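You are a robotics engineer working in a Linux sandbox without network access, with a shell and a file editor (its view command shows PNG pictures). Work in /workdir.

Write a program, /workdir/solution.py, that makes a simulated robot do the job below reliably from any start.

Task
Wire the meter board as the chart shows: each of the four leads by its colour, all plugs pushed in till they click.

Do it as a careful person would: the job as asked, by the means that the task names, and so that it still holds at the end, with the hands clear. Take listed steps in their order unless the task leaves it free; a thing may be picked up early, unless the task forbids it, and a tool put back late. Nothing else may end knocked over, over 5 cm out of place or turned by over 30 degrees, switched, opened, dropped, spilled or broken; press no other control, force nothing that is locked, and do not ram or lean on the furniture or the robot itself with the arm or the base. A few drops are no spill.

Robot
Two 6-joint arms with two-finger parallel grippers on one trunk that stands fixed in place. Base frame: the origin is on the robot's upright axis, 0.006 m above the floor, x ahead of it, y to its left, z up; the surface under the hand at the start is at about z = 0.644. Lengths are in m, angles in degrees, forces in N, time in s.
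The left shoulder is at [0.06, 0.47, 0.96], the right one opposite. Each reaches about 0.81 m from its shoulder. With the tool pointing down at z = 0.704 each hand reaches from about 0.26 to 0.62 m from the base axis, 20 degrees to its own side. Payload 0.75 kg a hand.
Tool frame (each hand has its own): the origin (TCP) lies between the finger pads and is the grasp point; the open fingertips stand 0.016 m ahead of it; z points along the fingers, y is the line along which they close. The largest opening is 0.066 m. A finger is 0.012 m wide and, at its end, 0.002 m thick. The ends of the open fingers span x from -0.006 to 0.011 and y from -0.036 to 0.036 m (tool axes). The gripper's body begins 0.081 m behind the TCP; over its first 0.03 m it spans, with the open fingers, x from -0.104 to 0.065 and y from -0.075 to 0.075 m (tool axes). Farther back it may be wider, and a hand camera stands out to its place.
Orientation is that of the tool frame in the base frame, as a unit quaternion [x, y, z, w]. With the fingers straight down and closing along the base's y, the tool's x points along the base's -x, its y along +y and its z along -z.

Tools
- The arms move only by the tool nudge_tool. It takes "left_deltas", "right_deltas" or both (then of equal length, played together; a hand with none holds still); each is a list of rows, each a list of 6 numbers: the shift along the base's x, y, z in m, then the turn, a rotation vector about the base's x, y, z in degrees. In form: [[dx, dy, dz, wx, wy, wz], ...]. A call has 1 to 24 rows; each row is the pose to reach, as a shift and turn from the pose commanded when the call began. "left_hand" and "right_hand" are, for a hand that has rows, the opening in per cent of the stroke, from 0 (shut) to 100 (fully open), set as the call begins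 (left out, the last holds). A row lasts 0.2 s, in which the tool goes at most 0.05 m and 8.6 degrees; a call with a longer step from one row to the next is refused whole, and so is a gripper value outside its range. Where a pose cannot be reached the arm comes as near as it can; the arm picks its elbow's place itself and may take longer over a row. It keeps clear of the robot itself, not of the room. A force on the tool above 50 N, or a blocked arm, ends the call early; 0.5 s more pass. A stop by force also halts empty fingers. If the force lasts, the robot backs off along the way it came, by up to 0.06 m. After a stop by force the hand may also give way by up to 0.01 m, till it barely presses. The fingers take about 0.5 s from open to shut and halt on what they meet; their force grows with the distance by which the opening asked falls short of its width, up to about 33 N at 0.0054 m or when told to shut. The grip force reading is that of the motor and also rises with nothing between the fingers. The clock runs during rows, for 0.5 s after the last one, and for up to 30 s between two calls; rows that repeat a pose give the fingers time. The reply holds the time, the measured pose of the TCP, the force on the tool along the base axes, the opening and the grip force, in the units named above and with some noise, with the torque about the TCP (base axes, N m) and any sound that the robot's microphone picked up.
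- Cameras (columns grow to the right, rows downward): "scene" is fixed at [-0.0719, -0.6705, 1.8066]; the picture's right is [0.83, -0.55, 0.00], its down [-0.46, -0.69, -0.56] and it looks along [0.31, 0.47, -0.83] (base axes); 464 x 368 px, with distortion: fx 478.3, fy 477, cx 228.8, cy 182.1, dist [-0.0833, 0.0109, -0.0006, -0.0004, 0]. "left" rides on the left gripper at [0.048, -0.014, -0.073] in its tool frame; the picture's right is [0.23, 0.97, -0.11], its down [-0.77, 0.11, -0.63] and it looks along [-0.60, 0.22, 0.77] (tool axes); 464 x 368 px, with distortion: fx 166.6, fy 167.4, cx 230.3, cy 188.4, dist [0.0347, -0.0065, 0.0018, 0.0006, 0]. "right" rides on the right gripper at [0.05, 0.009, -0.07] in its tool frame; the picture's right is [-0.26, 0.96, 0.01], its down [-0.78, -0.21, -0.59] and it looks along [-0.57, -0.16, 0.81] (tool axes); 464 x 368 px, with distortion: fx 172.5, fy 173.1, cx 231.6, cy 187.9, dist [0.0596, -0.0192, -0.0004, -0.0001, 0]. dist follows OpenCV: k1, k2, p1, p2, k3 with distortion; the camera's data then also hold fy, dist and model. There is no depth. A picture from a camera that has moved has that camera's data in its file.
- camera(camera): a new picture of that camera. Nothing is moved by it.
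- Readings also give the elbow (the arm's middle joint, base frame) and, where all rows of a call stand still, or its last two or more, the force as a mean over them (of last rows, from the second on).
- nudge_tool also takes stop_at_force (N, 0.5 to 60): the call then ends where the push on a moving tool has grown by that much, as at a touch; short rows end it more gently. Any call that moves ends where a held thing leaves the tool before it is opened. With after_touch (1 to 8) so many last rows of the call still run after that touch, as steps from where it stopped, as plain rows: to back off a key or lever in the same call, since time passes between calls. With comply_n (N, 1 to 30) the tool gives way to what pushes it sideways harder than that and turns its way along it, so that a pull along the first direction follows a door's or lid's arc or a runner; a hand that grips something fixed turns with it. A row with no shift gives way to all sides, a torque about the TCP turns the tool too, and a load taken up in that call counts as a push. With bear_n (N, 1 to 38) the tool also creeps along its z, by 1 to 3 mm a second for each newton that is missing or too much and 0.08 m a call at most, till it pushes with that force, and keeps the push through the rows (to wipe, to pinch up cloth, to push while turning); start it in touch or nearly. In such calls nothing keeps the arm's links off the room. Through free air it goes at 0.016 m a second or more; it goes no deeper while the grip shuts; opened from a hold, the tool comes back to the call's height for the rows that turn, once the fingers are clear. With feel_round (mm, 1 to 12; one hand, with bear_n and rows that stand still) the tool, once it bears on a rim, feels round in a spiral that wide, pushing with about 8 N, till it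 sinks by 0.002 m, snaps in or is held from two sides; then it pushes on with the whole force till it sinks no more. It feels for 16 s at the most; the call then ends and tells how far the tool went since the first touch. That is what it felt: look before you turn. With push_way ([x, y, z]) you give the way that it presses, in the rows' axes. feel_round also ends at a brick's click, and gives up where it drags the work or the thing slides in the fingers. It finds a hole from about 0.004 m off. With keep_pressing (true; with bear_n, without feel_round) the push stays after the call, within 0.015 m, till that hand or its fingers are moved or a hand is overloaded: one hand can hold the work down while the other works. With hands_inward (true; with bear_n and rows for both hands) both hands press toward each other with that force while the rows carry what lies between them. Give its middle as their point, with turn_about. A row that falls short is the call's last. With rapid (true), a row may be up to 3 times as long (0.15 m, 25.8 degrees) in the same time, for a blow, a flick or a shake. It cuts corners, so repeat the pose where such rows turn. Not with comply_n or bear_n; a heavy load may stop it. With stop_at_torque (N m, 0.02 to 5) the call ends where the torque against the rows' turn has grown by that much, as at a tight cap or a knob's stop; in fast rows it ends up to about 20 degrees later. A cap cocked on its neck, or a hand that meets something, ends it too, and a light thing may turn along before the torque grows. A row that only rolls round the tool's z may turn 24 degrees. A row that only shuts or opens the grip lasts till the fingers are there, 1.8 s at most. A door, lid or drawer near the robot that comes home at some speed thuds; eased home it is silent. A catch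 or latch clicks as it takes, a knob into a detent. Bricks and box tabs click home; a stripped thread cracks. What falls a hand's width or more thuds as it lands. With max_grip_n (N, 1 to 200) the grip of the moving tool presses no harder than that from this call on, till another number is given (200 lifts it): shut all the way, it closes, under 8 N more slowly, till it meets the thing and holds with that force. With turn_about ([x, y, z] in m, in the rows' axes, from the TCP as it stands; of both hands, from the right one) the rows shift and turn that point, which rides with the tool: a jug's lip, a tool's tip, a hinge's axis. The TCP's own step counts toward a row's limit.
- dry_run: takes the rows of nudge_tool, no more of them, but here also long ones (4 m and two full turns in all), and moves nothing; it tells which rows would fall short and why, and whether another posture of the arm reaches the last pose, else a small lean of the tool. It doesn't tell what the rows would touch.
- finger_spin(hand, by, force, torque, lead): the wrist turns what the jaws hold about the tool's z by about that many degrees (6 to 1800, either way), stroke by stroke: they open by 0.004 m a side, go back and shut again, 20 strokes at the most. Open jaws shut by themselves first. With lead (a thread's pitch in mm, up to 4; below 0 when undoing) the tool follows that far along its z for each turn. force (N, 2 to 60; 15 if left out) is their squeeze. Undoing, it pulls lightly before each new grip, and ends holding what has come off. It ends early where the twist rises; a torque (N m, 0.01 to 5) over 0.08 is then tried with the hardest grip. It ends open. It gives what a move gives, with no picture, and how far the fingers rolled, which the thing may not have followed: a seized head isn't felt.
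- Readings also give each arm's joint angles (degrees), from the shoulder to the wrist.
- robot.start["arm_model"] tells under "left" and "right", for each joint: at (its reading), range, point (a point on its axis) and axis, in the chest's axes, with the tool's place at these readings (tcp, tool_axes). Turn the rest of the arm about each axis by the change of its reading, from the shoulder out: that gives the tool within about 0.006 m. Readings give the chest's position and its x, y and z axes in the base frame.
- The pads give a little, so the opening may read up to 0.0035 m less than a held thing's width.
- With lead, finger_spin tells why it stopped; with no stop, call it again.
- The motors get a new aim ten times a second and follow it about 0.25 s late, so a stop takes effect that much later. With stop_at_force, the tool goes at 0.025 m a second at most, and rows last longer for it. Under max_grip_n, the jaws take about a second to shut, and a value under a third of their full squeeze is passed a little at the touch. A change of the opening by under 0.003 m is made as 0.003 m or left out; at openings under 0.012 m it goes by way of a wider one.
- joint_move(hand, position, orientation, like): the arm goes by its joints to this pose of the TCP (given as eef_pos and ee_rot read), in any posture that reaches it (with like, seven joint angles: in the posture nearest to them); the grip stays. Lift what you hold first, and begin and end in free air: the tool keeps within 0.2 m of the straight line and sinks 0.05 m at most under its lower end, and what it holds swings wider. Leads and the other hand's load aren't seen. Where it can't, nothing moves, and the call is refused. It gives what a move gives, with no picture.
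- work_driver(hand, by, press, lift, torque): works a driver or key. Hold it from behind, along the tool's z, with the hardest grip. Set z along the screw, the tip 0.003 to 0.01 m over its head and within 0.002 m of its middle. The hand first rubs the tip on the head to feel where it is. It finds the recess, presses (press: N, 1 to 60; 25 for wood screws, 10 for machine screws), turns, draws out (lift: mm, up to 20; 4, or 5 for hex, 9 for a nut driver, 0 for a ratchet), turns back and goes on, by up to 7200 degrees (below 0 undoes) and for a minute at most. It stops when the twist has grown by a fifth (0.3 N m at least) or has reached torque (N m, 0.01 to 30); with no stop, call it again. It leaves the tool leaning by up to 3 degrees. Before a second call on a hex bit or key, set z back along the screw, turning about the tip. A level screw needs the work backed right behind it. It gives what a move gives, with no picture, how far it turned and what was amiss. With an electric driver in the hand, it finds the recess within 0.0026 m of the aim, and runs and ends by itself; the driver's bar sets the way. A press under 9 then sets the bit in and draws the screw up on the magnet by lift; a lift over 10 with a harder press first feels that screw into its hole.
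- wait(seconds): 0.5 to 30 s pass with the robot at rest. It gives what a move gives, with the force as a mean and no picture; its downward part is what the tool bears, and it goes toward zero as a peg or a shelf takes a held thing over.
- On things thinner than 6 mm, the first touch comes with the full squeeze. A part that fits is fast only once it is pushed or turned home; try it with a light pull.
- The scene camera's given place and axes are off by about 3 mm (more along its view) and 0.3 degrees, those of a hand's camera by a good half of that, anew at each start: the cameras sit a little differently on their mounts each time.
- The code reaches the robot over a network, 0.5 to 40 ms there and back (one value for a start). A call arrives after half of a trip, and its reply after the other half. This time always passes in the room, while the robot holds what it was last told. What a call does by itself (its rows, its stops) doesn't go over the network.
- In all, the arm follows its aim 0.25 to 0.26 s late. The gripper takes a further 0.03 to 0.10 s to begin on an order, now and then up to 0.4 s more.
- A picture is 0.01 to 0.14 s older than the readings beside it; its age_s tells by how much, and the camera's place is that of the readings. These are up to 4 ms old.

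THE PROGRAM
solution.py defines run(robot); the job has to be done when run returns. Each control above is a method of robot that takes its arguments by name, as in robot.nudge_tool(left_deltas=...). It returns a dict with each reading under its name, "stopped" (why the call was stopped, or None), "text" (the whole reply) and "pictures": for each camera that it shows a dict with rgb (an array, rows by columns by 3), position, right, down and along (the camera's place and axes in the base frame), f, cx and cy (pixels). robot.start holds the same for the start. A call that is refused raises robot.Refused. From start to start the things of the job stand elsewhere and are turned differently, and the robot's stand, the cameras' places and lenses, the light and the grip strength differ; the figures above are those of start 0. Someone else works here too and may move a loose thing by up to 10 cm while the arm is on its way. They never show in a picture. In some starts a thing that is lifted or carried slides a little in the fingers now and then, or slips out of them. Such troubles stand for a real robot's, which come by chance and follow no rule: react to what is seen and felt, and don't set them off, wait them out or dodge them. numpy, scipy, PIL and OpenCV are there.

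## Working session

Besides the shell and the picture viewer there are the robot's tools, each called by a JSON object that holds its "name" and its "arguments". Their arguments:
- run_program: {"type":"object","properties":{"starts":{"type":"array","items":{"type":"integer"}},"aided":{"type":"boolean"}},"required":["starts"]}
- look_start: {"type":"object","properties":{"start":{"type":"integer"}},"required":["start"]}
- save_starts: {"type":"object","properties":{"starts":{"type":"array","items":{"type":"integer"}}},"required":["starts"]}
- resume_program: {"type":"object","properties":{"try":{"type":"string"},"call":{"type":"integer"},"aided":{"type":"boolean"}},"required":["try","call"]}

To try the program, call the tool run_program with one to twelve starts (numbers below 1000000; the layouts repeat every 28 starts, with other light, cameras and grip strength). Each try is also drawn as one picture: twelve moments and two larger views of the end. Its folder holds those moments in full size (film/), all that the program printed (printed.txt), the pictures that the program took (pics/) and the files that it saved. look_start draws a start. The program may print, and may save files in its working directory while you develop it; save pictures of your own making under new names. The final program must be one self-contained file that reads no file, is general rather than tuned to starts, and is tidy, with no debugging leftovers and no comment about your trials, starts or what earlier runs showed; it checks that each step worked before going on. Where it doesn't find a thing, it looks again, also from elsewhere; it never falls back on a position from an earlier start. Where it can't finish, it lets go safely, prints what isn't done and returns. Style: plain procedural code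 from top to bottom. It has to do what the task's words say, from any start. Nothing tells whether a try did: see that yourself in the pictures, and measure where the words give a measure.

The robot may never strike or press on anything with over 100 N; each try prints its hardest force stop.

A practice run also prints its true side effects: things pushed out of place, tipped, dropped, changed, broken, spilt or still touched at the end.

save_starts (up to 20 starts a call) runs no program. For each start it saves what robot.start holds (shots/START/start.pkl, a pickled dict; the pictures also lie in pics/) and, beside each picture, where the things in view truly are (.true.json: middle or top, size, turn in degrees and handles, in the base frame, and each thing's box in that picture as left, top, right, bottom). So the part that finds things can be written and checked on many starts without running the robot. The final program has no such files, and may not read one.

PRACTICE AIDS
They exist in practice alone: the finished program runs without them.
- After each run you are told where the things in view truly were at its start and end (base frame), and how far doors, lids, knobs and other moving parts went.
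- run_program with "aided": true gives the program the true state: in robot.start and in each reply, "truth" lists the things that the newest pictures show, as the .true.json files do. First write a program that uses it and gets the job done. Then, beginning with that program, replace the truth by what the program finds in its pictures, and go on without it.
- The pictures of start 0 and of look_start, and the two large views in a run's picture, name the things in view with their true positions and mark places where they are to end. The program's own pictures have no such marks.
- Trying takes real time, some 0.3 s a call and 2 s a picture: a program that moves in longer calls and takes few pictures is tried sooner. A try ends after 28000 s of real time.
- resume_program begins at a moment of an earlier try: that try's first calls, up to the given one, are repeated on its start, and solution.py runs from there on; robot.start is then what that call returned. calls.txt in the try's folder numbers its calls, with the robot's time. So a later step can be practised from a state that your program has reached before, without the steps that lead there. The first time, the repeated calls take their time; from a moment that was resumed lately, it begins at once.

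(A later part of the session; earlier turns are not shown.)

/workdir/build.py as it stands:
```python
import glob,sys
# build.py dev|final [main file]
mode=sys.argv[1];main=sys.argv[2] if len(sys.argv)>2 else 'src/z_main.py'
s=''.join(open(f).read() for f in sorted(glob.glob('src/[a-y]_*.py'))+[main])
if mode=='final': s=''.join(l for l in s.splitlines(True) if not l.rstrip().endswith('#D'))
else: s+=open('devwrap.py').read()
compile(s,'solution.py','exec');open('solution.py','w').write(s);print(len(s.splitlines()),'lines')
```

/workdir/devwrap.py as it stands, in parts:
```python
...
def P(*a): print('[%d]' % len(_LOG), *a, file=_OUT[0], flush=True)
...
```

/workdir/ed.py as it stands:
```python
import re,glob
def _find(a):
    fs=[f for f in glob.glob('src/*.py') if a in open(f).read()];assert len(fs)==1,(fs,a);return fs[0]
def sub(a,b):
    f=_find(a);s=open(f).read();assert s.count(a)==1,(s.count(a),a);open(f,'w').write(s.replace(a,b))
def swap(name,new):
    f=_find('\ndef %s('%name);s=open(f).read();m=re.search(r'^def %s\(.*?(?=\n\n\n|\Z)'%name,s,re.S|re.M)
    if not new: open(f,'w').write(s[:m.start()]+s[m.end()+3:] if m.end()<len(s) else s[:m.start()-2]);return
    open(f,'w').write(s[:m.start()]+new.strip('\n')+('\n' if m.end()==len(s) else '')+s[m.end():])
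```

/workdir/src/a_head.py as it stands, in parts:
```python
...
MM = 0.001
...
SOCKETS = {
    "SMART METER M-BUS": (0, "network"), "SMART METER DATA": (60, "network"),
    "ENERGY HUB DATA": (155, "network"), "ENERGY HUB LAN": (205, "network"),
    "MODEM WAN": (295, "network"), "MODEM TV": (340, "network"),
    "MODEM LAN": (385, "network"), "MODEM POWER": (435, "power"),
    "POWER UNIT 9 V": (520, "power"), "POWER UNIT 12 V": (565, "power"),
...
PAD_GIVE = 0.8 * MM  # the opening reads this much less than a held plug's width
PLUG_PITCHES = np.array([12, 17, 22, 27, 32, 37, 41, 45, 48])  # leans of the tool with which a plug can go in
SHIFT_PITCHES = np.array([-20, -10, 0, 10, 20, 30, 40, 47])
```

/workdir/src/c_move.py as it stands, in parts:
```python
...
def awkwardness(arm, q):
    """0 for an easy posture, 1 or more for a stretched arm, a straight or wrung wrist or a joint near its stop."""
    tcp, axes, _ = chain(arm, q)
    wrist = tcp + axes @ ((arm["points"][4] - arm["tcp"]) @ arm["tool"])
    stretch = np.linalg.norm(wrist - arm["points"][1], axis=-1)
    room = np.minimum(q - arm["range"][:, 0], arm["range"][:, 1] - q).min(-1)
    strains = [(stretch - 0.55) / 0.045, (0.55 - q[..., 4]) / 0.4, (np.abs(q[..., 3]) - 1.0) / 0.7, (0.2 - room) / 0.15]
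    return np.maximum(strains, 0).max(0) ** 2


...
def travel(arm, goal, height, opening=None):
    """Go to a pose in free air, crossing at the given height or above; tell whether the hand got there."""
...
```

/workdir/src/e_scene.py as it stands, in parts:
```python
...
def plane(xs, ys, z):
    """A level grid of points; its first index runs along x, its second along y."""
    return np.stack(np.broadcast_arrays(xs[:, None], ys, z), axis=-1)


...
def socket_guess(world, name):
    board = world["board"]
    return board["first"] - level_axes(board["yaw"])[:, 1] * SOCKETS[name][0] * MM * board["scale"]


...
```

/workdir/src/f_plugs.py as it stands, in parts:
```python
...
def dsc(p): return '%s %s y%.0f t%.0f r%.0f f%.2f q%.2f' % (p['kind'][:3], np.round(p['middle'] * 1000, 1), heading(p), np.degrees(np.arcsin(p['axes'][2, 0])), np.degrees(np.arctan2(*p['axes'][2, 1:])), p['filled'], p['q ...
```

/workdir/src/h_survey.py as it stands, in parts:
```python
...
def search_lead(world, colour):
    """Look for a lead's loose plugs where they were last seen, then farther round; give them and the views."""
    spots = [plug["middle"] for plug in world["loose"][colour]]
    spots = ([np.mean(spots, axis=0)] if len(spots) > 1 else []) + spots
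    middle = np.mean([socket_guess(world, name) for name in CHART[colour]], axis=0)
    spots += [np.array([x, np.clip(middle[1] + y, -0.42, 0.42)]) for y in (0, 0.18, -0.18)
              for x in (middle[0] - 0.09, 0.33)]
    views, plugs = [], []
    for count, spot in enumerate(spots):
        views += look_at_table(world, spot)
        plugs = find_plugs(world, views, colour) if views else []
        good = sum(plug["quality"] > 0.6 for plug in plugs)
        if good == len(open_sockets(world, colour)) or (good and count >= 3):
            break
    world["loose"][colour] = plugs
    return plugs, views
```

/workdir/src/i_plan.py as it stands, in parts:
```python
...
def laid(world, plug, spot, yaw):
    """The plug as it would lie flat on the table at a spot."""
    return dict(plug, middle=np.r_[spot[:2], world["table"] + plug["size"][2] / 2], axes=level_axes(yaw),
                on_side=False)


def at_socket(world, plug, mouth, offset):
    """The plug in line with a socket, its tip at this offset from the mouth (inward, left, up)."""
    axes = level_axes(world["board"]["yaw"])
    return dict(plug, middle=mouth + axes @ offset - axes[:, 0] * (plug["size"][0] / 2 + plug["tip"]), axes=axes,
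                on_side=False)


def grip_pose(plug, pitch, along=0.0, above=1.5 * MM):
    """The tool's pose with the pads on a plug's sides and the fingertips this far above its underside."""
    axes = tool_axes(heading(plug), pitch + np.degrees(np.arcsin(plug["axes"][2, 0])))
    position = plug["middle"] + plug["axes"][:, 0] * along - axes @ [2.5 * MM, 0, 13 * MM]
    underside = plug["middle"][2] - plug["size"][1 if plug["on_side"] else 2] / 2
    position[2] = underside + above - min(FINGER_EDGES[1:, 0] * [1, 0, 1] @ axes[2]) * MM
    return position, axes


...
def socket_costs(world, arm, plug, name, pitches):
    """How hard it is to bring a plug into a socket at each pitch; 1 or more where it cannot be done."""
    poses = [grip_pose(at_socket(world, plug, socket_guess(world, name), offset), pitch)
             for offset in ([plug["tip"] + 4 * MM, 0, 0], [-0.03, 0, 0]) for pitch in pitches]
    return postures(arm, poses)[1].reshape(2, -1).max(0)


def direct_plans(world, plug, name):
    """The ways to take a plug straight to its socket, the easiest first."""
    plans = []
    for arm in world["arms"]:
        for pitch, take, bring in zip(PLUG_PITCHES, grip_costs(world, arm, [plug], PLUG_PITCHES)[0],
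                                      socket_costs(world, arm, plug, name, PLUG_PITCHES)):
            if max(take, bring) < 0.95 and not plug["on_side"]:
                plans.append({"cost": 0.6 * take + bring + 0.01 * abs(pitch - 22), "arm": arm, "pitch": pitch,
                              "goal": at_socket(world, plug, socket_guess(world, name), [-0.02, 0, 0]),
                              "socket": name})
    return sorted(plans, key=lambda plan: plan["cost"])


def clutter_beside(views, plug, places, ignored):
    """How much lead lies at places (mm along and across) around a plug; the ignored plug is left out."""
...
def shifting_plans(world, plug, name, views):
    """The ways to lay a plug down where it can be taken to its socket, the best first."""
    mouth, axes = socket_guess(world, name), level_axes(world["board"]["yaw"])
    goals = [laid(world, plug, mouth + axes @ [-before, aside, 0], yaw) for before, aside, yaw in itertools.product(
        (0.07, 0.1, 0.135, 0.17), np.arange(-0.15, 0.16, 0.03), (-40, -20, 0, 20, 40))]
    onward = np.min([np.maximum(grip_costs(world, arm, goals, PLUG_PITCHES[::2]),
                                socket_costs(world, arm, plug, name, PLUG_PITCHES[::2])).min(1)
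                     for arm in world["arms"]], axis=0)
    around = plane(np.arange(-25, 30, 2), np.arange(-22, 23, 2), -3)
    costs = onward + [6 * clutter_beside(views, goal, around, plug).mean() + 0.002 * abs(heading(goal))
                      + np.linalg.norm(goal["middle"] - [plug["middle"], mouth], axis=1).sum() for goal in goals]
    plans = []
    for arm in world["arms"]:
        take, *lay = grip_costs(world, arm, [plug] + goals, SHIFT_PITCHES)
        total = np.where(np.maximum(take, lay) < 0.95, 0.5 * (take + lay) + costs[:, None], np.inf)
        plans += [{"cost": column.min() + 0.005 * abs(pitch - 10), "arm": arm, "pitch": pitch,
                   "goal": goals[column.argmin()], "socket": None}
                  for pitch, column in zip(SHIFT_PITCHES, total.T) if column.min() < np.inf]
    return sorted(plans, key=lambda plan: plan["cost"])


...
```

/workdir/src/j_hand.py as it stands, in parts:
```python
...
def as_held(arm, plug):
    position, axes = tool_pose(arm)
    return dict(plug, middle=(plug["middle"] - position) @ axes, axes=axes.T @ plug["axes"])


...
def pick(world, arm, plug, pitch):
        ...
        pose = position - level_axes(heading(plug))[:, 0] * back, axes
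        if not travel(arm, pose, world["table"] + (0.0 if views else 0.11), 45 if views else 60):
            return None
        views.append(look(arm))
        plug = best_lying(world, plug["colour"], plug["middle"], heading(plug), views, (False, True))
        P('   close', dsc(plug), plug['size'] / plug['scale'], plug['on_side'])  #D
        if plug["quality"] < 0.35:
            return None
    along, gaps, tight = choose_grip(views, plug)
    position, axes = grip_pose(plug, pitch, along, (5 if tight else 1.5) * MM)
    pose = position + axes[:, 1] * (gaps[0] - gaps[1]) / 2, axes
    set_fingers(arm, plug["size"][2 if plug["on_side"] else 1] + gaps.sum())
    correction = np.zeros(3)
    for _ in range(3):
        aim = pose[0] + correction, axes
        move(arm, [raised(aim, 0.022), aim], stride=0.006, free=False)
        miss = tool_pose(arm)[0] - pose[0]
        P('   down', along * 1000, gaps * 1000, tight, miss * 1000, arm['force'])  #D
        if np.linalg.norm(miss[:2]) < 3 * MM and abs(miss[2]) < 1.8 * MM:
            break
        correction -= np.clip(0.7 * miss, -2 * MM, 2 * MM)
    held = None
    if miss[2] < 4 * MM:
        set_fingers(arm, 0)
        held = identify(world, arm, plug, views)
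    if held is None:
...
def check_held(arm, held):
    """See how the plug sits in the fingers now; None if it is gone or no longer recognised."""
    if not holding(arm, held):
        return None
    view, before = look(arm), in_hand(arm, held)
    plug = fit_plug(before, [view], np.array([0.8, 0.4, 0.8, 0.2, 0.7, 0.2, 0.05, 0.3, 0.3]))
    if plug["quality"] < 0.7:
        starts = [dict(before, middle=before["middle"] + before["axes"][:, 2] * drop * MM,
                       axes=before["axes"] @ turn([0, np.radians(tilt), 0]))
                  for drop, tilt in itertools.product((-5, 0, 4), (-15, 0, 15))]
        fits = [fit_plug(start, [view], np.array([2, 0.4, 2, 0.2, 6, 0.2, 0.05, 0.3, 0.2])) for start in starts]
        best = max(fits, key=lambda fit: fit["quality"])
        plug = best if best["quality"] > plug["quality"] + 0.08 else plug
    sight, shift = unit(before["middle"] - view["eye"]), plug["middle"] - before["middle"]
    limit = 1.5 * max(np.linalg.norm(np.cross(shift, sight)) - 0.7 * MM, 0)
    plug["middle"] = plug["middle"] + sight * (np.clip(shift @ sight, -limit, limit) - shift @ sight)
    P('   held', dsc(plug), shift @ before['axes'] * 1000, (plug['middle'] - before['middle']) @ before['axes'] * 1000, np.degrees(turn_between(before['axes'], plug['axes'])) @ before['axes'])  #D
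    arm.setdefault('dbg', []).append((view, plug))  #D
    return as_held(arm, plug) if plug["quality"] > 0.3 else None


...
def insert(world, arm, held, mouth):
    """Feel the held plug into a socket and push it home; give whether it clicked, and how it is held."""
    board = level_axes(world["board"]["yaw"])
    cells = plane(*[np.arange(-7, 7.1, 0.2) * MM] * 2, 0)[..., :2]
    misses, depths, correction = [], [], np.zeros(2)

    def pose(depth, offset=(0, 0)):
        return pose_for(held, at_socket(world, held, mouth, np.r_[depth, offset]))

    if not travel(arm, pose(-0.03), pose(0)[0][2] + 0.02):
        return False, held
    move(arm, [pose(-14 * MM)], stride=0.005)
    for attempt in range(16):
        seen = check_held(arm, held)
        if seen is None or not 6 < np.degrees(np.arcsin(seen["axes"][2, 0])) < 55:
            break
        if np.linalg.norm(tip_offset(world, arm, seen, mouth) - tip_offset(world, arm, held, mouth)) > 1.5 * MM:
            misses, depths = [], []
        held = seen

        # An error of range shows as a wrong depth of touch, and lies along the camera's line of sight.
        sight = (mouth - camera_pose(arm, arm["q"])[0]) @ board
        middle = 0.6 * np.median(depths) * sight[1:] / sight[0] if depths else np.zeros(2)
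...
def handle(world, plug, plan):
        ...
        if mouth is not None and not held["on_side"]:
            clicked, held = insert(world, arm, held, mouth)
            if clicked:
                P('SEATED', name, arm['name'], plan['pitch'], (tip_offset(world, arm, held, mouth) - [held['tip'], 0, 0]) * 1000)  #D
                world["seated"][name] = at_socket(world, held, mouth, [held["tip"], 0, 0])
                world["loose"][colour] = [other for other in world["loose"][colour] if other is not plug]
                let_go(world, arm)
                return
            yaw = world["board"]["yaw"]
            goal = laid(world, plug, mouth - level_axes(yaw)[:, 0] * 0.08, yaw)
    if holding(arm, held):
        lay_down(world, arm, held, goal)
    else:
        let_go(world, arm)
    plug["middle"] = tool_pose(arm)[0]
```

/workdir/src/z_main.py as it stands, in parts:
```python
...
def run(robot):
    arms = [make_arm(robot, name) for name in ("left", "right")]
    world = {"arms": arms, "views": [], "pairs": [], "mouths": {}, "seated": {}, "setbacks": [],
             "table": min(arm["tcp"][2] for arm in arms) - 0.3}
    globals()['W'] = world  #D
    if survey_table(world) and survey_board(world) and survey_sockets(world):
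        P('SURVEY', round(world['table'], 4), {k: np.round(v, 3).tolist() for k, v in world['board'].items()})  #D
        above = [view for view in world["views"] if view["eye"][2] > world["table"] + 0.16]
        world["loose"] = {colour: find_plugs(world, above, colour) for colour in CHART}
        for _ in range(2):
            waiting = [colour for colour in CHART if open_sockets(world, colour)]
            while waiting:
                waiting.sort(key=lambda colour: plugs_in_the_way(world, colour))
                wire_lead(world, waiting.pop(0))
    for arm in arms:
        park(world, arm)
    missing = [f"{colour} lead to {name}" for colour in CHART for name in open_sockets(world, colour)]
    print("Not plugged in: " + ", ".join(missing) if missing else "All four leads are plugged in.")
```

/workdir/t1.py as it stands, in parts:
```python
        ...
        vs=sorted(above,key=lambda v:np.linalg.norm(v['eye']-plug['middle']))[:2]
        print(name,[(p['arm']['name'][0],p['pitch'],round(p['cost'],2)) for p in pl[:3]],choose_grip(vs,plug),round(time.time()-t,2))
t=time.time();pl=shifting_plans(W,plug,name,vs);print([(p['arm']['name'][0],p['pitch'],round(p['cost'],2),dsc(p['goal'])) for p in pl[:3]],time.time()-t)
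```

View /workdir/v/a.png

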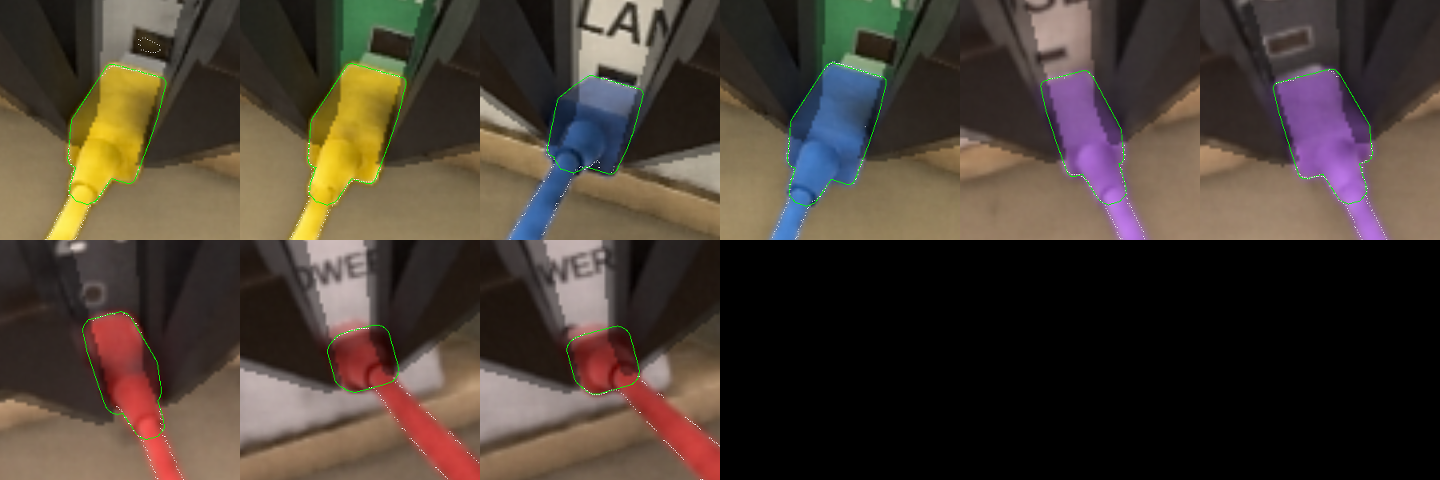

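```bash
cd /workdir && cat > e1.py <<'EOF'
from ed import *
sub('''    strains = [(stretch - 0.55) / 0.045, (0.55 - q[..., 4]) / 0.4, (np.abs(q[..., 3]) - 1.0) / 0.7, (0.2 - room) / 0.15]
''','''    strains = [(stretch - 0.55) / 0.053, (0.55 - q[..., 4]) / 0.5, (np.abs(q[..., 3]) - 1) / 1.3, (0.2 - room) / 0.18]
''')
sub('PLUG_PITCHES = np.array([12, 17, 22, 27, 32, 37, 41, 45, 48])','PLUG_PITCHES = np.array([7, 12, 17, 22, 27, 32, 37, 42, 47])')
sub('''            if max(take, bring) < 0.95 and not plug["on_side"]:
                plans.append({"cost": 0.6 * take + bring + 0.01 * abs(pitch - 22), "arm": arm, "pitch": pitch,
                              "goal": at_socket(world, plug, socket_guess(world, name), [-0.02, 0, 0]),
                              "socket": name})
''','''            failures = sum(0.15 + 0.25 * (abs(tried - pitch) < 3) for tried in world["failed"][name, arm["name"]])
            if max(take, bring) < HARDEST:
                plans.append({"cost": 0.6 * take + bring + (pitch / 22 - 1) ** 2 * 0.3 + failures,
                              "goal": at_socket(world, plug, socket_guess(world, name), [-0.02, 0, 0]),
                              "arm": arm, "pitch": pitch, "socket": name})
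''')
sub('np.maximum(take, lay) < 0.95','np.maximum(take, lay) < HARDEST')
sub('''SHIFT_PITCHES = np.array([-20, -10, 0, 10, 20, 30, 40, 47])
''','''SHIFT_PITCHES = np.array([-20, -10, 0, 10, 20, 30, 40, 47])
HARDEST = 0.8  # the most awkward posture that is planned for
''')
sub('''def grip_pose(plug, pitch, along=0.0, above=1.5 * MM):
''','''def grip_place(pitch):
    """Where along a plug it is taken (mm): farther back where the fingers overhang it or the arm stretches."""
    return round(np.interp(pitch, [0, 7, 17, 37, 47], [-1, -6, -1, -1, -4]))


def grip_pose(plug, pitch, shift=0, above=1.5 * MM):
''')
sub('plug["axes"][:, 0] * along - axes','plug["axes"][:, 0] * (grip_place(pitch) + shift) * MM - axes')
swap('choose_grip','''
def choose_grip(views, plug, pitch):
    """Where along a plug the fingers find most room: the shift, the gap on either side, and whether it is tight."""
    xs, gaps = np.arange(-20, 21), np.arange(1, 15)
    sides = [clutter_beside(views, plug, plane(xs, side * (plug["size"][1] / MM / 2 + gaps), -2), plug)
             for side in (1, -1)]
    choices = []
    for shift in range(-7 - grip_place(pitch), 1 if 0 < pitch < 15 else 4):
        taken = [(clutter[np.abs(xs - grip_place(pitch) - shift + 2) <= 10] > 0.4).mean(0) for clutter in sides]
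        free = np.array([np.argmax(np.r_[row, 1] > 0.1) for row in taken])
        choices.append((np.sum(taken / gaps) + 0.01 * abs(shift), shift, free))
    _, shift, free = min(choices, key=lambda choice: choice[0])
    return shift, np.clip(np.maximum(free - 5, free / 2 - 1), 2, 8) * MM, free.min() < 5
''')
sub('along, gaps, tight = choose_grip(views, plug)','shift, gaps, tight = choose_grip(views, plug, pitch)')
sub('grip_pose(plug, pitch, along, (5','grip_pose(plug, pitch, shift, (5')
sub("P('   down', along * 1000,","P('   down', shift,")
sub('[-0.03, 0, 0]) for pitch','[-0.02, 0, 0]) for pitch')
sub('if not travel(arm, pose(-0.03), pose','if not travel(arm, pose(-0.024), pose')
sub('''        plug = best if best["quality"] > plug["quality"] + 0.08 else plug
''','''        P('   wide', dsc(plug), '|', dsc(best))  #D
        if best["quality"] > max(plug["quality"] + 0.1, 0.68) or plug["filled"] < 0.75:
            plug = best
''')
sub('return as_held(arm, plug) if plug["quality"] > 0.3 else None','return as_held(arm, plug) if plug["filled"] > 0.7 else None')
sub('if seen is None or not 6 < np','if seen is None or not 2 < np')
sub('''        good = sum(plug["quality"] > 0.6 for plug in plugs)
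''','''        good = sum(plug["quality"] > (0.4 if count else 0.55) for plug in plugs)
''')
sub('''            yaw = world["board"]["yaw"]
            goal = laid(world, plug, mouth''','''            world["failed"][name, arm["name"]].append(plan["pitch"])
            yaw = world["board"]["yaw"]
            goal = laid(world, plug, mouth''')
sub('''"setbacks": [],
''','''"setbacks": [],
             "failed": {(name, arm["name"]): [] for name in SOCKETS for arm in arms},
''')
EOF
python3 e1.py && python3 build.py dev
```

```text
1408 lines
```

{"name": "run_program", "arguments": {"starts": [1,2,3,4,5,6,7,9,10,11,12,13], "aided": true}}

```text
start 1: the program did not end by itself; ended at 87 s after 104 calls; force stops 0; side effects: none; picture: runs/011_start1/film.png
truly, at the start (base frame, m): yellow patch lead middle [0.303, 0.205, 0.771]; yellow network plug middle [0.406, 0.276, 0.775], turned -82.0 degrees; yellow network plug middle [0.422, 0.174, 0.775], turned -61.0 degrees; blue patch lead middle [0.348, 0.148, 0.77]; blue network plug middle [0.465, 0.205, 0.775], turned -107.0 degrees; blue network plug middle [0.455, 0.098, 0.775], turned -89.0 degrees; red patch lead middle [0.294, -0.052, 0.77]; red power plug middle [0.398, 0.021, 0.774], turned -51.0 degrees; red power plug middle [0.405, -0.084, 0.774], turned -77.0 degrees; purple patch lead middle [0.338, -0.303, 0.77]; purple usb plug middle [0.478, -0.26, 0.773], turned -87.0 degrees; purple small usb plug middle [0.382, -0.436, 0.773], turned -143.0 degrees
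truly, at the end (base frame, m): yellow patch lead middle [0.303, 0.205, 0.771]; yellow network plug middle [0.406, 0.276, 0.775], turned -82.0 degrees; yellow network plug middle [0.422, 0.174, 0.775], turned -61.0 degrees; blue patch lead middle [0.348, 0.148, 0.77]; blue network plug middle [0.465, 0.205, 0.775], turned -107.0 degrees; blue network plug middle [0.455, 0.098, 0.775], turned -89.0 degrees; red patch lead middle [0.294, -0.052, 0.77]; red power plug middle [0.398, 0.021, 0.774], turned -51.0 degrees; red power plug middle [0.405, -0.084, 0.774], turned -77.0 degrees; purple patch lead middle [0.338, -0.303, 0.77]; purple usb plug middle [0.478, -0.26, 0.773], turned -87.0 degrees; purple small usb plug middle [0.382, -0.436, 0.773], turned -143.0 degrees; deposit bottle middle [0.821, 0.331, 0.888], turned 13.0 degrees

start 2: the program did not end by itself; ended at 88 s after 104 calls; force stops 0; side effects: none; picture: runs/011_start2/film.png
truly, at the start (base frame, m): yellow patch lead middle [0.282, 0.273, 0.777]; yellow network plug middle [0.383, 0.315, 0.782], turned -108.0 degrees; yellow network plug middle [0.396, 0.235, 0.782], turned -84.0 degrees; blue patch lead middle [0.281, -0.051, 0.778]; blue network plug middle [0.373, 0.026, 0.782], turned -40.0 degrees; blue network plug middle [0.363, -0.026, 0.782], turned -28.0 degrees; red patch lead middle [0.393, -0.15, 0.778]; red power plug middle [0.518, -0.186, 0.782], turned -129.0 degrees; red power plug middle [0.434, -0.218, 0.782], turned -74.0 degrees; purple patch lead middle [0.289, -0.262, 0.778]; purple usb plug middle [0.431, -0.275, 0.781], turned -108.0 degrees; purple small usb plug middle [0.318, -0.358, 0.78], turned -108.0 degrees
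truly, at the end (base frame, m): yellow patch lead middle [0.282, 0.273, 0.777]; yellow network plug middle [0.383, 0.315, 0.782], turned -108.0 degrees; yellow network plug middle [0.396, 0.235, 0.782], turned -84.0 degrees; blue patch lead middle [0.281, -0.051, 0.778]; blue network plug middle [0.373, 0.026, 0.782], turned -40.0 degrees; blue network plug middle [0.363, -0.026, 0.782], turned -28.0 degrees; red patch lead middle [0.393, -0.15, 0.778]; red power plug middle [0.518, -0.186, 0.782], turned -129.0 degrees; red power plug middle [0.434, -0.218, 0.782], turned -74.0 degrees; purple patch lead middle [0.289, -0.262, 0.778]; purple usb plug middle [0.431, -0.275, 0.781], turned -108.0 degrees; purple small usb plug middle [0.318, -0.358, 0.78], turned -108.0 degrees; food tin middle [0.864, 0.236, 0.835], turned 82.0 degrees

start 3: the program ran to its end; ended at 406 s after 416 calls; force stops 0; side effects: none; picture: runs/011_start3/film.png
truly, at the start (base frame, m): yellow patch lead middle [0.326, 0.232, 0.708]; yellow network plug middle [0.436, 0.26, 0.713], turned -96.0 degrees; yellow network plug middle [0.436, 0.18, 0.713], turned -109.0 degrees; blue patch lead middle [0.377, -0.127, 0.711]; blue network plug middle [0.392, 0.0, 0.713], turned -20.0 degrees; blue network plug middle [0.456, -0.053, 0.713], turned -20.0 degrees; red patch lead middle [0.359, -0.175, 0.708]; red power plug middle [0.485, -0.193, 0.712], turned -110.0 degrees; red power plug middle [0.438, -0.222, 0.712], turned -94.0 degrees; purple patch lead middle [0.316, -0.357, 0.708]; purple usb plug middle [0.406, -0.287, 0.711], turned -41.0 degrees; purple small usb plug middle [0.426, -0.354, 0.711], turned -69.0 degrees
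truly, at the end (base frame, m): yellow patch lead middle [0.377, 0.191, 0.724]; yellow network plug middle [0.48, 0.255, 0.743], turned -86.0 degrees; yellow network plug middle [0.488, 0.157, 0.746], turned -86.0 degrees; blue patch lead middle [0.396, 0.006, 0.724]; blue network plug middle [0.491, 0.105, 0.746], turned -86.0 degrees; blue network plug middle [0.505, -0.082, 0.743], turned -86.0 degrees; red patch lead middle [0.407, -0.211, 0.723]; red power plug middle [0.507, -0.134, 0.743], turned -86.0 degrees; red power plug middle [0.516, -0.268, 0.743], turned -86.0 degrees; purple patch lead middle [0.416, -0.359, 0.725]; purple usb plug middle [0.52, -0.315, 0.743], turned -85.0 degrees; purple small usb plug middle [0.521, -0.419, 0.747], turned -86.0 degrees
All four leads are plugged in.

start 4: the program ran to its end; ended at 378 s after 362 calls; force stops 0; side effects: none; picture: runs/011_start4/film.png
truly, at the start (base frame, m): yellow patch lead middle [0.351, 0.341, 0.653]; yellow network plug middle [0.457, 0.388, 0.657], turned -82.0 degrees; yellow network plug middle [0.441, 0.298, 0.657], turned -90.0 degrees; blue patch lead middle [0.317, 0.111, 0.653]; blue network plug middle [0.39, 0.077, 0.657], turned -154.0 degrees; blue network plug middle [0.4, 0.037, 0.657], turned -116.0 degrees; red patch lead middle [0.38, -0.095, 0.653]; red power plug middle [0.412, 0.006, 0.657], turned -41.0 degrees; red power plug middle [0.446, -0.032, 0.657], turned -12.0 degrees; purple patch lead middle [0.336, -0.247, 0.653]; purple usb plug middle [0.45, -0.211, 0.656], turned -78.0 degrees; purple small usb plug middle [0.407, -0.286, 0.656], turned -77.0 degrees
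truly, at the end (base frame, m): yellow patch lead middle [0.373, 0.207, 0.668]; yellow network plug middle [0.469, 0.255, 0.685], turned -88.0 degrees; yellow network plug middle [0.471, 0.167, 0.687], turned -88.0 degrees; blue patch lead middle [0.386, 0.037, 0.668]; blue network plug middle [0.473, 0.121, 0.687], turned -88.0 degrees; blue network plug middle [0.479, -0.046, 0.686], turned -88.0 degrees; red patch lead middle [0.392, -0.123, 0.662]; red power plug middle [0.479, -0.092, 0.686], turned -88.0 degrees; red power plug middle [0.442, -0.054, 0.657], turned -13.0 degrees; purple patch lead middle [0.393, -0.3, 0.67]; purple usb plug middle [0.483, -0.253, 0.685], turned -88.0 degrees; purple small usb plug middle [0.49, -0.346, 0.689], turned -88.0 degrees
Not plugged in: red lead to POWER UNIT 12 V

start 5: the program ran to its end; ended at 416 s after 398 calls; force stops 0; side effects: none; picture: runs/011_start5/film.png
truly, at the start (base frame, m): yellow patch lead middle [0.325, 0.291, 0.75]; yellow network plug middle [0.459, 0.281, 0.754], turned -103.0 degrees; yellow network plug middle [0.373, 0.228, 0.754], turned -121.0 degrees; blue patch lead middle [0.275, 0.1, 0.753]; blue network plug middle [0.376, 0.129, 0.754], turned -102.0 degrees; blue network plug middle [0.365, 0.089, 0.755], turned -47.0 degrees; red patch lead middle [0.298, 0.018, 0.751]; red power plug middle [0.402, 0.034, 0.754], turned -104.0 degrees; red power plug middle [0.386, -0.054, 0.754], turned -111.0 degrees; purple patch lead middle [0.363, -0.219, 0.75]; purple usb plug middle [0.452, -0.292, 0.753], turned -126.0 degrees; purple small usb plug middle [0.369, -0.316, 0.753], turned -149.0 degrees
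truly, at the end (base frame, m): yellow patch lead middle [0.397, 0.243, 0.767]; yellow network plug middle [0.489, 0.307, 0.788], turned -87.0 degrees; yellow network plug middle [0.495, 0.217, 0.786], turned -87.0 degrees; blue patch lead middle [0.412, 0.082, 0.766]; blue network plug middle [0.497, 0.169, 0.786], turned -86.0 degrees; blue network plug middle [0.509, -0.003, 0.788], turned -86.0 degrees; red patch lead middle [0.418, -0.117, 0.767]; red power plug middle [0.51, -0.05, 0.787], turned -87.0 degrees; red power plug middle [0.518, -0.174, 0.788], turned -87.0 degrees; purple patch lead middle [0.423, -0.295, 0.758]; purple usb plug middle [0.515, -0.288, 0.753], turned -83.0 degrees; purple small usb plug middle [0.523, -0.313, 0.785], turned -87.0 degrees
Not plugged in: purple lead to POWER UNIT USB

start 6: the program ran to its end; ended at 374 s after 384 calls; force stops 0; side effects: none; picture: runs/011_start6/film.png
truly, at the start (base frame, m): yellow patch lead middle [0.297, 0.328, 0.724]; yellow network plug middle [0.432, 0.301, 0.728], turned -108.0 degrees; yellow network plug middle [0.349, 0.248, 0.728], turned -107.0 degrees; blue patch lead middle [0.33, 0.123, 0.724]; blue network plug middle [0.467, 0.134, 0.728], turned -99.0 degrees; blue network plug middle [0.402, 0.047, 0.728], turned -102.0 degrees; red patch lead middle [0.296, -0.107, 0.724]; red power plug middle [0.391, -0.085, 0.728], turned -115.0 degrees; red power plug middle [0.413, -0.16, 0.728], turned -85.0 degrees; purple patch lead middle [0.342, -0.379, 0.724]; purple usb plug middle [0.425, -0.289, 0.727], turned -65.0 degrees; purple small usb plug middle [0.461, -0.397, 0.727], turned -78.0 degrees
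truly, at the end (base frame, m): yellow patch lead middle [0.439, 0.267, 0.74]; yellow network plug middle [0.552, 0.302, 0.759], turned -96.0 degrees; yellow network plug middle [0.54, 0.204, 0.761], turned -96.0 degrees; blue patch lead middle [0.423, 0.072, 0.741]; blue network plug middle [0.535, 0.153, 0.762], turned -96.0 degrees; blue network plug middle [0.513, -0.033, 0.76], turned -97.0 degrees; red patch lead middle [0.394, -0.132, 0.741]; red power plug middle [0.505, -0.084, 0.76], turned -97.0 degrees; red power plug middle [0.489, -0.217, 0.76], turned -98.0 degrees; purple patch lead middle [0.373, -0.303, 0.741]; purple usb plug middle [0.483, -0.264, 0.759], turned -97.0 degrees; purple small usb plug middle [0.473, -0.368, 0.76], turned -97.0 degrees; food carton middle [0.604, 0.531, 0.797], turned -109.0 degrees; food carton middle [0.693, -0.491, 0.819], turned 114.0 degrees
All four leads are plugged in.

start 7: the program did not end by itself; ended at 88 s after 104 calls; force stops 0; side effects: none; picture: runs/011_start7/film.png
truly, at the start (base frame, m): yellow patch lead middle [0.321, 0.29, 0.758]; yellow network plug middle [0.411, 0.286, 0.762], turned -114.0 degrees; yellow network plug middle [0.429, 0.258, 0.762], turned -95.0 degrees; blue patch lead middle [0.331, 0.105, 0.758]; blue network plug middle [0.412, 0.153, 0.762], turned -94.0 degrees; blue network plug middle [0.447, 0.093, 0.762], turned -73.0 degrees; red patch lead middle [0.335, -0.059, 0.758]; red power plug middle [0.417, -0.085, 0.762], turned -137.0 degrees; red power plug middle [0.43, -0.112, 0.762], turned -106.0 degrees; purple patch lead middle [0.289, -0.262, 0.758]; purple usb plug middle [0.364, -0.162, 0.761], turned -52.0 degrees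; purple small usb plug middle [0.36, -0.241, 0.761], turned -21.0 degrees
truly, at the end (base frame, m): yellow patch lead middle [0.321, 0.29, 0.758]; yellow network plug middle [0.411, 0.286, 0.762], turned -114.0 degrees; yellow network plug middle [0.429, 0.258, 0.762], turned -95.0 degrees; blue patch lead middle [0.331, 0.105, 0.758]; blue network plug middle [0.412, 0.153, 0.762], turned -94.0 degrees; blue network plug middle [0.447, 0.093, 0.762], turned -73.0 degrees; red patch lead middle [0.335, -0.059, 0.758]; red power plug middle [0.417, -0.085, 0.762], turned -137.0 degrees; red power plug middle [0.43, -0.112, 0.762], turned -106.0 degrees; purple patch lead middle [0.289, -0.262, 0.758]; purple usb plug middle [0.364, -0.162, 0.761], turned -52.0 degrees; purple small usb plug middle [0.36, -0.241, 0.761], turned -21.0 degrees; wiring chart middle [0.794, 0.155, 0.885], turned -89.0 degrees

start 9: the program ran to its end; ended at 324 s after 325 calls; force stops 0; side effects: none; picture: runs/011_start9/film.png
truly, at the start (base frame, m): yellow patch lead middle [0.325, 0.211, 0.745]; yellow network plug middle [0.42, 0.19, 0.749], turned -124.0 degrees; yellow network plug middle [0.413, 0.157, 0.749], turned -98.0 degrees; blue patch lead middle [0.314, 0.037, 0.745]; blue network plug middle [0.398, 0.122, 0.749], turned -74.0 degrees; blue network plug middle [0.418, 0.001, 0.749], turned -57.0 degrees; red patch lead middle [0.273, -0.093, 0.745]; red power plug middle [0.368, -0.081, 0.749], turned -112.0 degrees; red power plug middle [0.367, -0.105, 0.749], turned -68.0 degrees; purple patch lead middle [0.337, -0.344, 0.745]; purple usb plug middle [0.329, -0.245, 0.748], turned -31.0 degrees; purple small usb plug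 middle [0.435, -0.273, 0.748], turned -38.0 degrees
truly, at the end (base frame, m): yellow patch lead middle [0.396, 0.214, 0.762]; yellow network plug middle [0.497, 0.254, 0.783], turned -92.0 degrees; yellow network plug middle [0.492, 0.165, 0.781], turned -93.0 degrees; blue patch lead middle [0.396, 0.042, 0.763]; blue network plug middle [0.491, 0.117, 0.781], turned -92.0 degrees; blue network plug middle [0.483, -0.052, 0.783], turned -93.0 degrees; red patch lead middle [0.382, -0.156, 0.763]; red power plug middle [0.48, -0.099, 0.783], turned -93.0 degrees; red power plug middle [0.475, -0.221, 0.783], turned -92.0 degrees; purple patch lead middle [0.366, -0.291, 0.756]; purple usb plug middle [0.472, -0.264, 0.783], turned -92.0 degrees; purple small usb plug middle [0.436, -0.272, 0.748], turned -46.0 degrees; food tin middle [0.659, -0.439, 0.799], turned -176.0 degrees
Not plugged in: purple lead to BOILER LINK USB

start 10: the program did not end by itself; ended at 89 s after 101 calls; force stops 0; side effects: none; picture: runs/011_start10/film.png
truly, at the start (base frame, m): yellow patch lead middle [0.323, 0.459, 0.85]; yellow network plug middle [0.394, 0.473, 0.855], turned -154.0 degrees; yellow network plug middle [0.45, 0.38, 0.855], turned -111.0 degrees; blue patch lead middle [0.341, 0.24, 0.85]; blue network plug middle [0.482, 0.215, 0.855], turned -138.0 degrees; blue network plug middle [0.311, 0.085, 0.855], turned -173.0 degrees; red patch lead middle [0.308, -0.122, 0.85]; red power plug middle [0.399, -0.091, 0.854], turned -104.0 degrees; red power plug middle [0.433, -0.122, 0.854], turned -80.0 degrees; purple patch lead middle [0.305, -0.253, 0.85]; purple usb plug middle [0.395, -0.161, 0.853], turned -83.0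 degrees; purple small usb plug middle [0.431, -0.336, 0.853], turned -100.0 degrees
truly, at the end (base frame, m): yellow patch lead middle [0.323, 0.459, 0.85]; yellow network plug middle [0.394, 0.473, 0.855], turned -154.0 degrees; yellow network plug middle [0.45, 0.38, 0.855], turned -111.0 degrees; blue patch lead middle [0.341, 0.24, 0.85]; blue network plug middle [0.482, 0.215, 0.855], turned -138.0 degrees; blue network plug middle [0.311, 0.085, 0.855], turned -173.0 degrees; red patch lead middle [0.308, -0.122, 0.85]; red power plug middle [0.399, -0.091, 0.854], turned -104.0 degrees; red power plug middle [0.433, -0.122, 0.854], turned -80.0 degrees; purple patch lead middle [0.305, -0.253, 0.85]; purple usb plug middle [0.395, -0.161, 0.853], turned -83.0 degrees; purple small usb plug middle [0.431, -0.336, 0.853], turned -100.0 degrees; food carton middle [0.601, -0.54, 0.945], turned -81.0 degrees; wiring chart middle [0.849, 0.157, 0.995], turned -98.0 degrees

start 11: the program ran to its end; ended at 371 s after 363 calls; force stops 0; side effects: none; picture: runs/011_start11/film.png
truly, at the start (base frame, m): yellow patch lead middle [0.266, 0.325, 0.735]; yellow network plug middle [0.371, 0.401, 0.739], turned -66.0 degrees; yellow network plug middle [0.356, 0.281, 0.739], turned -98.0 degrees; blue patch lead middle [0.338, 0.153, 0.735]; blue network plug middle [0.393, 0.124, 0.739], turned -135.0 degrees; blue network plug middle [0.446, 0.108, 0.739], turned -147.0 degrees; red patch lead middle [0.311, 0.045, 0.735]; red power plug middle [0.433, -0.012, 0.739], turned -133.0 degrees; red power plug middle [0.272, -0.068, 0.739], turned -169.0 degrees; purple patch lead middle [0.335, -0.278, 0.735]; purple usb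 plug middle [0.434, -0.219, 0.738], turned -88.0 degrees; purple small usb plug middle [0.432, -0.328, 0.738], turned -85.0 degrees
truly, at the end (base frame, m): yellow patch lead middle [0.392, 0.248, 0.752]; yellow network plug middle [0.493, 0.294, 0.773], turned -95.0 degrees; yellow network plug middle [0.486, 0.204, 0.771], turned -95.0 degrees; blue patch lead middle [0.404, 0.068, 0.757]; blue network plug middle [0.469, -0.013, 0.772], turned -97.0 degrees; blue network plug middle [0.482, 0.157, 0.772], turned -94.0 degrees; red patch lead middle [0.363, -0.115, 0.753]; red power plug middle [0.463, -0.061, 0.773], turned -95.0 degrees; red power plug middle [0.454, -0.184, 0.773], turned -95.0 degrees; purple patch lead middle [0.348, -0.265, 0.753]; purple usb plug middle [0.45, -0.226, 0.772], turned -95.0 degrees; purple small usb plug middle [0.439, -0.321, 0.772], turned -95.0 degrees; food tin middle [0.363, 0.589, 0.787], turned -153.0 degrees
All four leads are plugged in.

start 12: the program ran to its end; ended at 328 s after 331 calls; force stops 0; side effects: none; picture: runs/011_start12/film.png
truly, at the start (base frame, m): yellow patch lead middle [0.302, 0.371, 0.823]; yellow network plug middle [0.429, 0.451, 0.828], turned -83.0 degrees; yellow network plug middle [0.38, 0.253, 0.828], turned -113.0 degrees; blue patch lead middle [0.317, 0.172, 0.823]; blue network plug middle [0.433, 0.226, 0.828], turned -89.0 degrees; blue network plug middle [0.414, 0.075, 0.828], turned -116.0 degrees; red patch lead middle [0.392, -0.015, 0.823]; red power plug middle [0.501, -0.014, 0.827], turned -123.0 degrees; red power plug middle [0.486, -0.092, 0.827], turned -104.0 degrees; purple patch lead middle [0.365, -0.241, 0.823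]; purple usb plug middle [0.451, -0.167, 0.826], turned -67.0 degrees; purple small usb plug middle [0.487, -0.244, 0.826], turned -77.0 degrees
truly, at the end (base frame, m): yellow patch lead middle [0.416, 0.314, 0.843]; yellow network plug middle [0.524, 0.367, 0.866], turned -89.0 degrees; yellow network plug middle [0.526, 0.267, 0.863], turned -89.0 degrees; blue patch lead middle [0.426, 0.12, 0.842]; blue network plug middle [0.527, 0.215, 0.863], turned -89.0 degrees; blue network plug middle [0.53, 0.027, 0.865], turned -90.0 degrees; red patch lead middle [0.425, -0.096, 0.843]; red power plug middle [0.529, -0.025, 0.866], turned -89.0 degrees; red power plug middle [0.532, -0.161, 0.865], turned -89.0 degrees; purple patch lead middle [0.426, -0.261, 0.844]; purple usb plug middle [0.533, -0.208, 0.865], turned -89.0 degrees; purple small usb plug middle [0.532, -0.313, 0.864], turned -89.0 degrees; drink can middle [0.53, 0.612, 0.88], turned -86.0 degrees
All four leads are plugged in.

start 13: the program ran to its end; ended at 534 s after 527 calls; force stops 1, the hardest at 50 N; side effects: none; picture: runs/011_start13/film.png
truly, at the start (base frame, m): yellow patch lead middle [0.316, 0.343, 0.662]; yellow network plug middle [0.426, 0.318, 0.666], turned -128.0 degrees; yellow network plug middle [0.348, 0.229, 0.666], turned -146.0 degrees; blue patch lead middle [0.248, 0.006, 0.664]; blue network plug middle [0.292, 0.106, 0.666], turned -60.0 degrees; blue network plug middle [0.375, 0.005, 0.666], turned -64.0 degrees; red patch lead middle [0.33, 0.002, 0.662]; red power plug middle [0.435, 0.025, 0.666], turned -101.0 degrees; red power plug middle [0.419, -0.059, 0.666], turned -101.0 degrees; purple patch lead middle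 [0.184, -0.127, 0.661]; purple usb plug middle [0.28, -0.112, 0.665], turned -107.0 degrees; purple small usb plug middle [0.283, -0.162, 0.665], turned -86.0 degrees
truly, at the end (base frame, m): yellow patch lead middle [0.379, 0.273, 0.678]; yellow network plug middle [0.48, 0.314, 0.696], turned -92.0 degrees; yellow network plug middle [0.476, 0.225, 0.697], turned -93.0 degrees; blue patch lead middle [0.376, 0.1, 0.678]; blue network plug middle [0.473, 0.177, 0.697], turned -91.0 degrees; blue network plug middle [0.465, 0.008, 0.696], turned -93.0 degrees; red patch lead middle [0.362, -0.095, 0.677]; red power plug middle [0.461, -0.039, 0.695], turned -93.0 degrees; red power plug middle [0.454, -0.162, 0.695], turned -93.0 degrees; purple patch lead middle [0.352, -0.247, 0.679]; purple usb plug middle [0.451, -0.205, 0.695], turned -93.0 degrees; purple small usb plug middle [0.445, -0.299, 0.697], turned -92.0 degrees
All four leads are plugged in.
```

```bash
cd /workdir; free -g; for s in 1 2 7 10; do echo == $s; ls runs/011_start$s; tail -3 runs/011_start$s/out.txt | cut -c1-200; tail -5 runs/011_start$s/printed.txt; done; tail -qn1 runs/011_start*/out.txt; cat /sys/fs/cgroup/memory.max /sys/fs/cgroup/memory.events 2>/dev/null
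```

```text
               total        used        free      shared  buff/cache   available
Mem:               3           0           3           0           0           3
Swap:              0           0           0
== 1
calls.txt
film
film.png
out.txt
pics
printed.txt
solution.py
[104]    found yellow ['net [424.8 171.5 776.9] y28 t-2 r-1 f0.99 q0.88', 'net [409.  274.7 776.1] y7 t-0 r-2 f1.00 q0.87', 'net [ 247.  -416.7  778.3] y93 t0 r1 f0.99 q0.71']
[104]    found blue ['net [467.7 203.8 776.8] y-17 t-1 r0 f0.99 q0.82', 'net [457.7  96.8 776.1] y2 t-0 r4 f0.98 q0.74']
[104]    found red ['pow [400.8  19.8 776.3] y39 t-1 r-6 f1.00 q0.86', 'pow [407.3 -85.2 775.9] y13 t1 r-1 f0.99 q0.83']
== 2
calls.txt
film
film.png
out.txt
pics
printed.txt
solution.py
[104] socket POWER UNIT USB [ 3.3  -2.4  -1.85] 4 4 [0.81 0.   0.   0.7  0.71 0.81]
[104] socket BOILER LINK USB [ 5.25 -2.8  -5.45] 3 3 [ 0.94 -0.    0.95  0.95]
[104] SURVEY 0.7769 {'score': 0.5410000085830688, 'first': [0.574, 0.323, 0.819], 'yaw': -1.867, 'scale': 1.025}
== 7
calls.txt
film
film.png
out.txt
pics
printed.txt
solution.py
[104]    found yellow ['net [406.5 292.4 764.2] y-23 t0 r0 f1.00 q0.92', 'net [424.6 264.3 764.5] y-4 t-0 r-0 f0.99 q0.90']
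[104]    found blue ['net [446.   99.  764.3] y17 t-1 r3 f0.99 q0.88', 'net [410.5 158.2 763.4] y-3 t-0 r3 f1.00 q0.87']
[104]    found red ['pow [ 432.9 -107.   762.9] y-16 t-0 r-0 f0.99 q0.82', 'pow [419.9 -80.4 762.8] y-47 t-0 r3 f0.99 q0.82']
== 10
calls.txt
film
film.png
out.txt
pics
printed.txt
solution.py
[101]    found yellow ['net [448.4 384.8 854.8] y-20 t-1 r4 f1.00 q0.87', 'net [391.4 478.4 855.6] y-63 t-0 r-1 f0.94 q0.65']
[101]    found blue ['net [482.2 219.7 854.9] y-47 t-0 r2 f0.99 q0.84', 'net [312.5  88.7 854.5] y-82 t1 r0 f0.94 q0.69']
[101]    found red ['pow [402.  -88.2 853.7] y-14 t-1 r4 f1.00 q0.89', 'pow [ 435.9 -118.2  853.8] y11 t-1 r0 f0.99 q0.75']
[104]    found red ['pow [400.8  19.8 776.3] y39 t-1 r-6 f1.00 q0.86', 'pow [407.3 -85.2 775.9] y13 t1 r-1 f0.99 q0.83']
[101]    found red ['pow [402.  -88.2 853.7] y-14 t-1 r4 f1.00 q0.89', 'pow [ 435.9 -118.2  853.8] y11 t-1 r0 f0.99 q0.75']
[363] real 503
[331] real 433
[527] real 715
[104] SURVEY 0.7769 {'score': 0.5410000085830688, 'first': [0.574, 0.323, 0.819], 'yaw': -1.867, 'scale': 1.025}
[416] real 536
[362] real 504
[398] real 569
[384] real 501
[104]    found red ['pow [ 432.9 -107.   762.9] y-16 t-0 r-0 f0.99 q0.82', 'pow [419.9 -80.4 762.8] y-47 t-0 r3 f0.99 q0.82']
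[325] real 426
```

```bash
cd /workdir && (dmesg 2>/dev/null | grep -i 'kill\|oom' | tail -5 | cut -c1-200); free -m | head -2; cat > sm.py <<'EOF'
# sm.py RUN [starts] : compact story of runs
import sys,glob,re
run=sys.argv[1]
ds=sorted(glob.glob(f'runs/{run}_start*'),key=lambda d:int(d.split('start')[1]))
if len(sys.argv)>2: ds=[f'runs/{run}_start{s}' for s in sys.argv[2:]]
for d in ds:
    out=[]
    for l in open(d+'/out.txt'):
        w=l.split()
        if len(w)<2: continue
        n=w[0][1:-1]
        if w[1]=='PLAN':
            m=re.search(r'(left|right) (-?\d+) (SHIFT)?',l);out.append(' %s%s%s%s@%s'%(w[2][0],m[1][0].upper(),m[2],'S' if m[3] else '',n))
        elif w[1]=='down': out.append('v')
        elif w[1]=='shut': out.append('g')
        elif w[1]=='touch': out.append('.')
        elif w[1]=='SEATED': out.append('+')
        elif w[1]=='NO': out.append(' NOSTEP-%s@%s'%(w[3][0],n))
        elif w[1]=='>>' and 'snap' not in l and 'dry_run' not in l: out.append('[%s]'%l.split("['")[-1][:22])
        elif w[1].isupper() and w[1]!='SURVEY': out.append('<%s>'%w[1])
        elif w[1]=='Traceback': out.append(' CRASH')
        elif w[1]=='real': out.append(' t'+w[2])
    print(d.split('start')[1]+':'+''.join(out))
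EOF
python3 sm.py 011
```

```text
               total        used        free      shared  buff/cache   available
Mem:            3983         313        3712          13         163        3670
1:
2:
3: yL12@108vg.+ yL17@136vg.+ bR10S@167vg bL22@189vg..+ bR22@230vg..+ pR7@268vg.+ pR7@297vg..+ rR12@344vg..+ rR22@390vg.+ t536
4: pR7@110vg..+ pR7@144vg..+ rR22@177vg.+ NOSTEP-r@204 yL7@210vg.+ yL42@236vg.+ bL12@262vg.+ bL10S@290vg bL10S@310vg bR22@332vg.+ NOSTEP-r@360 t504
5: rR22@110vg.+ rR27@141vg.....+ pR17@205vg.....+ NOSTEP-p@259 bL22@265vg..+ bR37@302vg.+ yL12@332vg.+ yL12@360vg..+ NOSTEP-p@396 t569
6: bL22@108vg.+ bL10S@135vg bL20S@155vg bL42@175vg.+ pR7@215vg.+ pR17@242vg.+ yL7@273vg.+ yL17@305vg.+ rR22@334vg.+ rR22@360vg.+ t501
7:
9: pR7@110vg.+ NOSTEP-p@136 rR22@140vg.+ rR22@168vg.+ bL22@198vg.+ bR22@229vg.+ yL17@260vg..+ yL17@294vg.+ NOSTEP-p@323 t426
10:
11: pR17@110vg.+ pR17@138vg..+ rR22@171vvg.+ rR22@200vg.+ bL22@231vg..+ bL27@273vg.+ yL7@307vg.+ yL12@335vg.+ t503
12: pR22@110vg.+ pR22@137vg.+ rR22@163vg.+ rR42@190vg.+ bL22@220vg.+ bL32@249vg.+ yL17@278vg.+ yL22@305vg.+ t433
13: yL7@108vg.+ yL7@136vg.+ pR12@166vg.+ pR7@194vg..+ rR17@228vg.+ rR32@260vg.+ bL12@294vg..+ bL32@334vvvg.........[stopped in row 1 (left]..[stopped in row 1 (left] bL27@497vvvg.+ t715
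```

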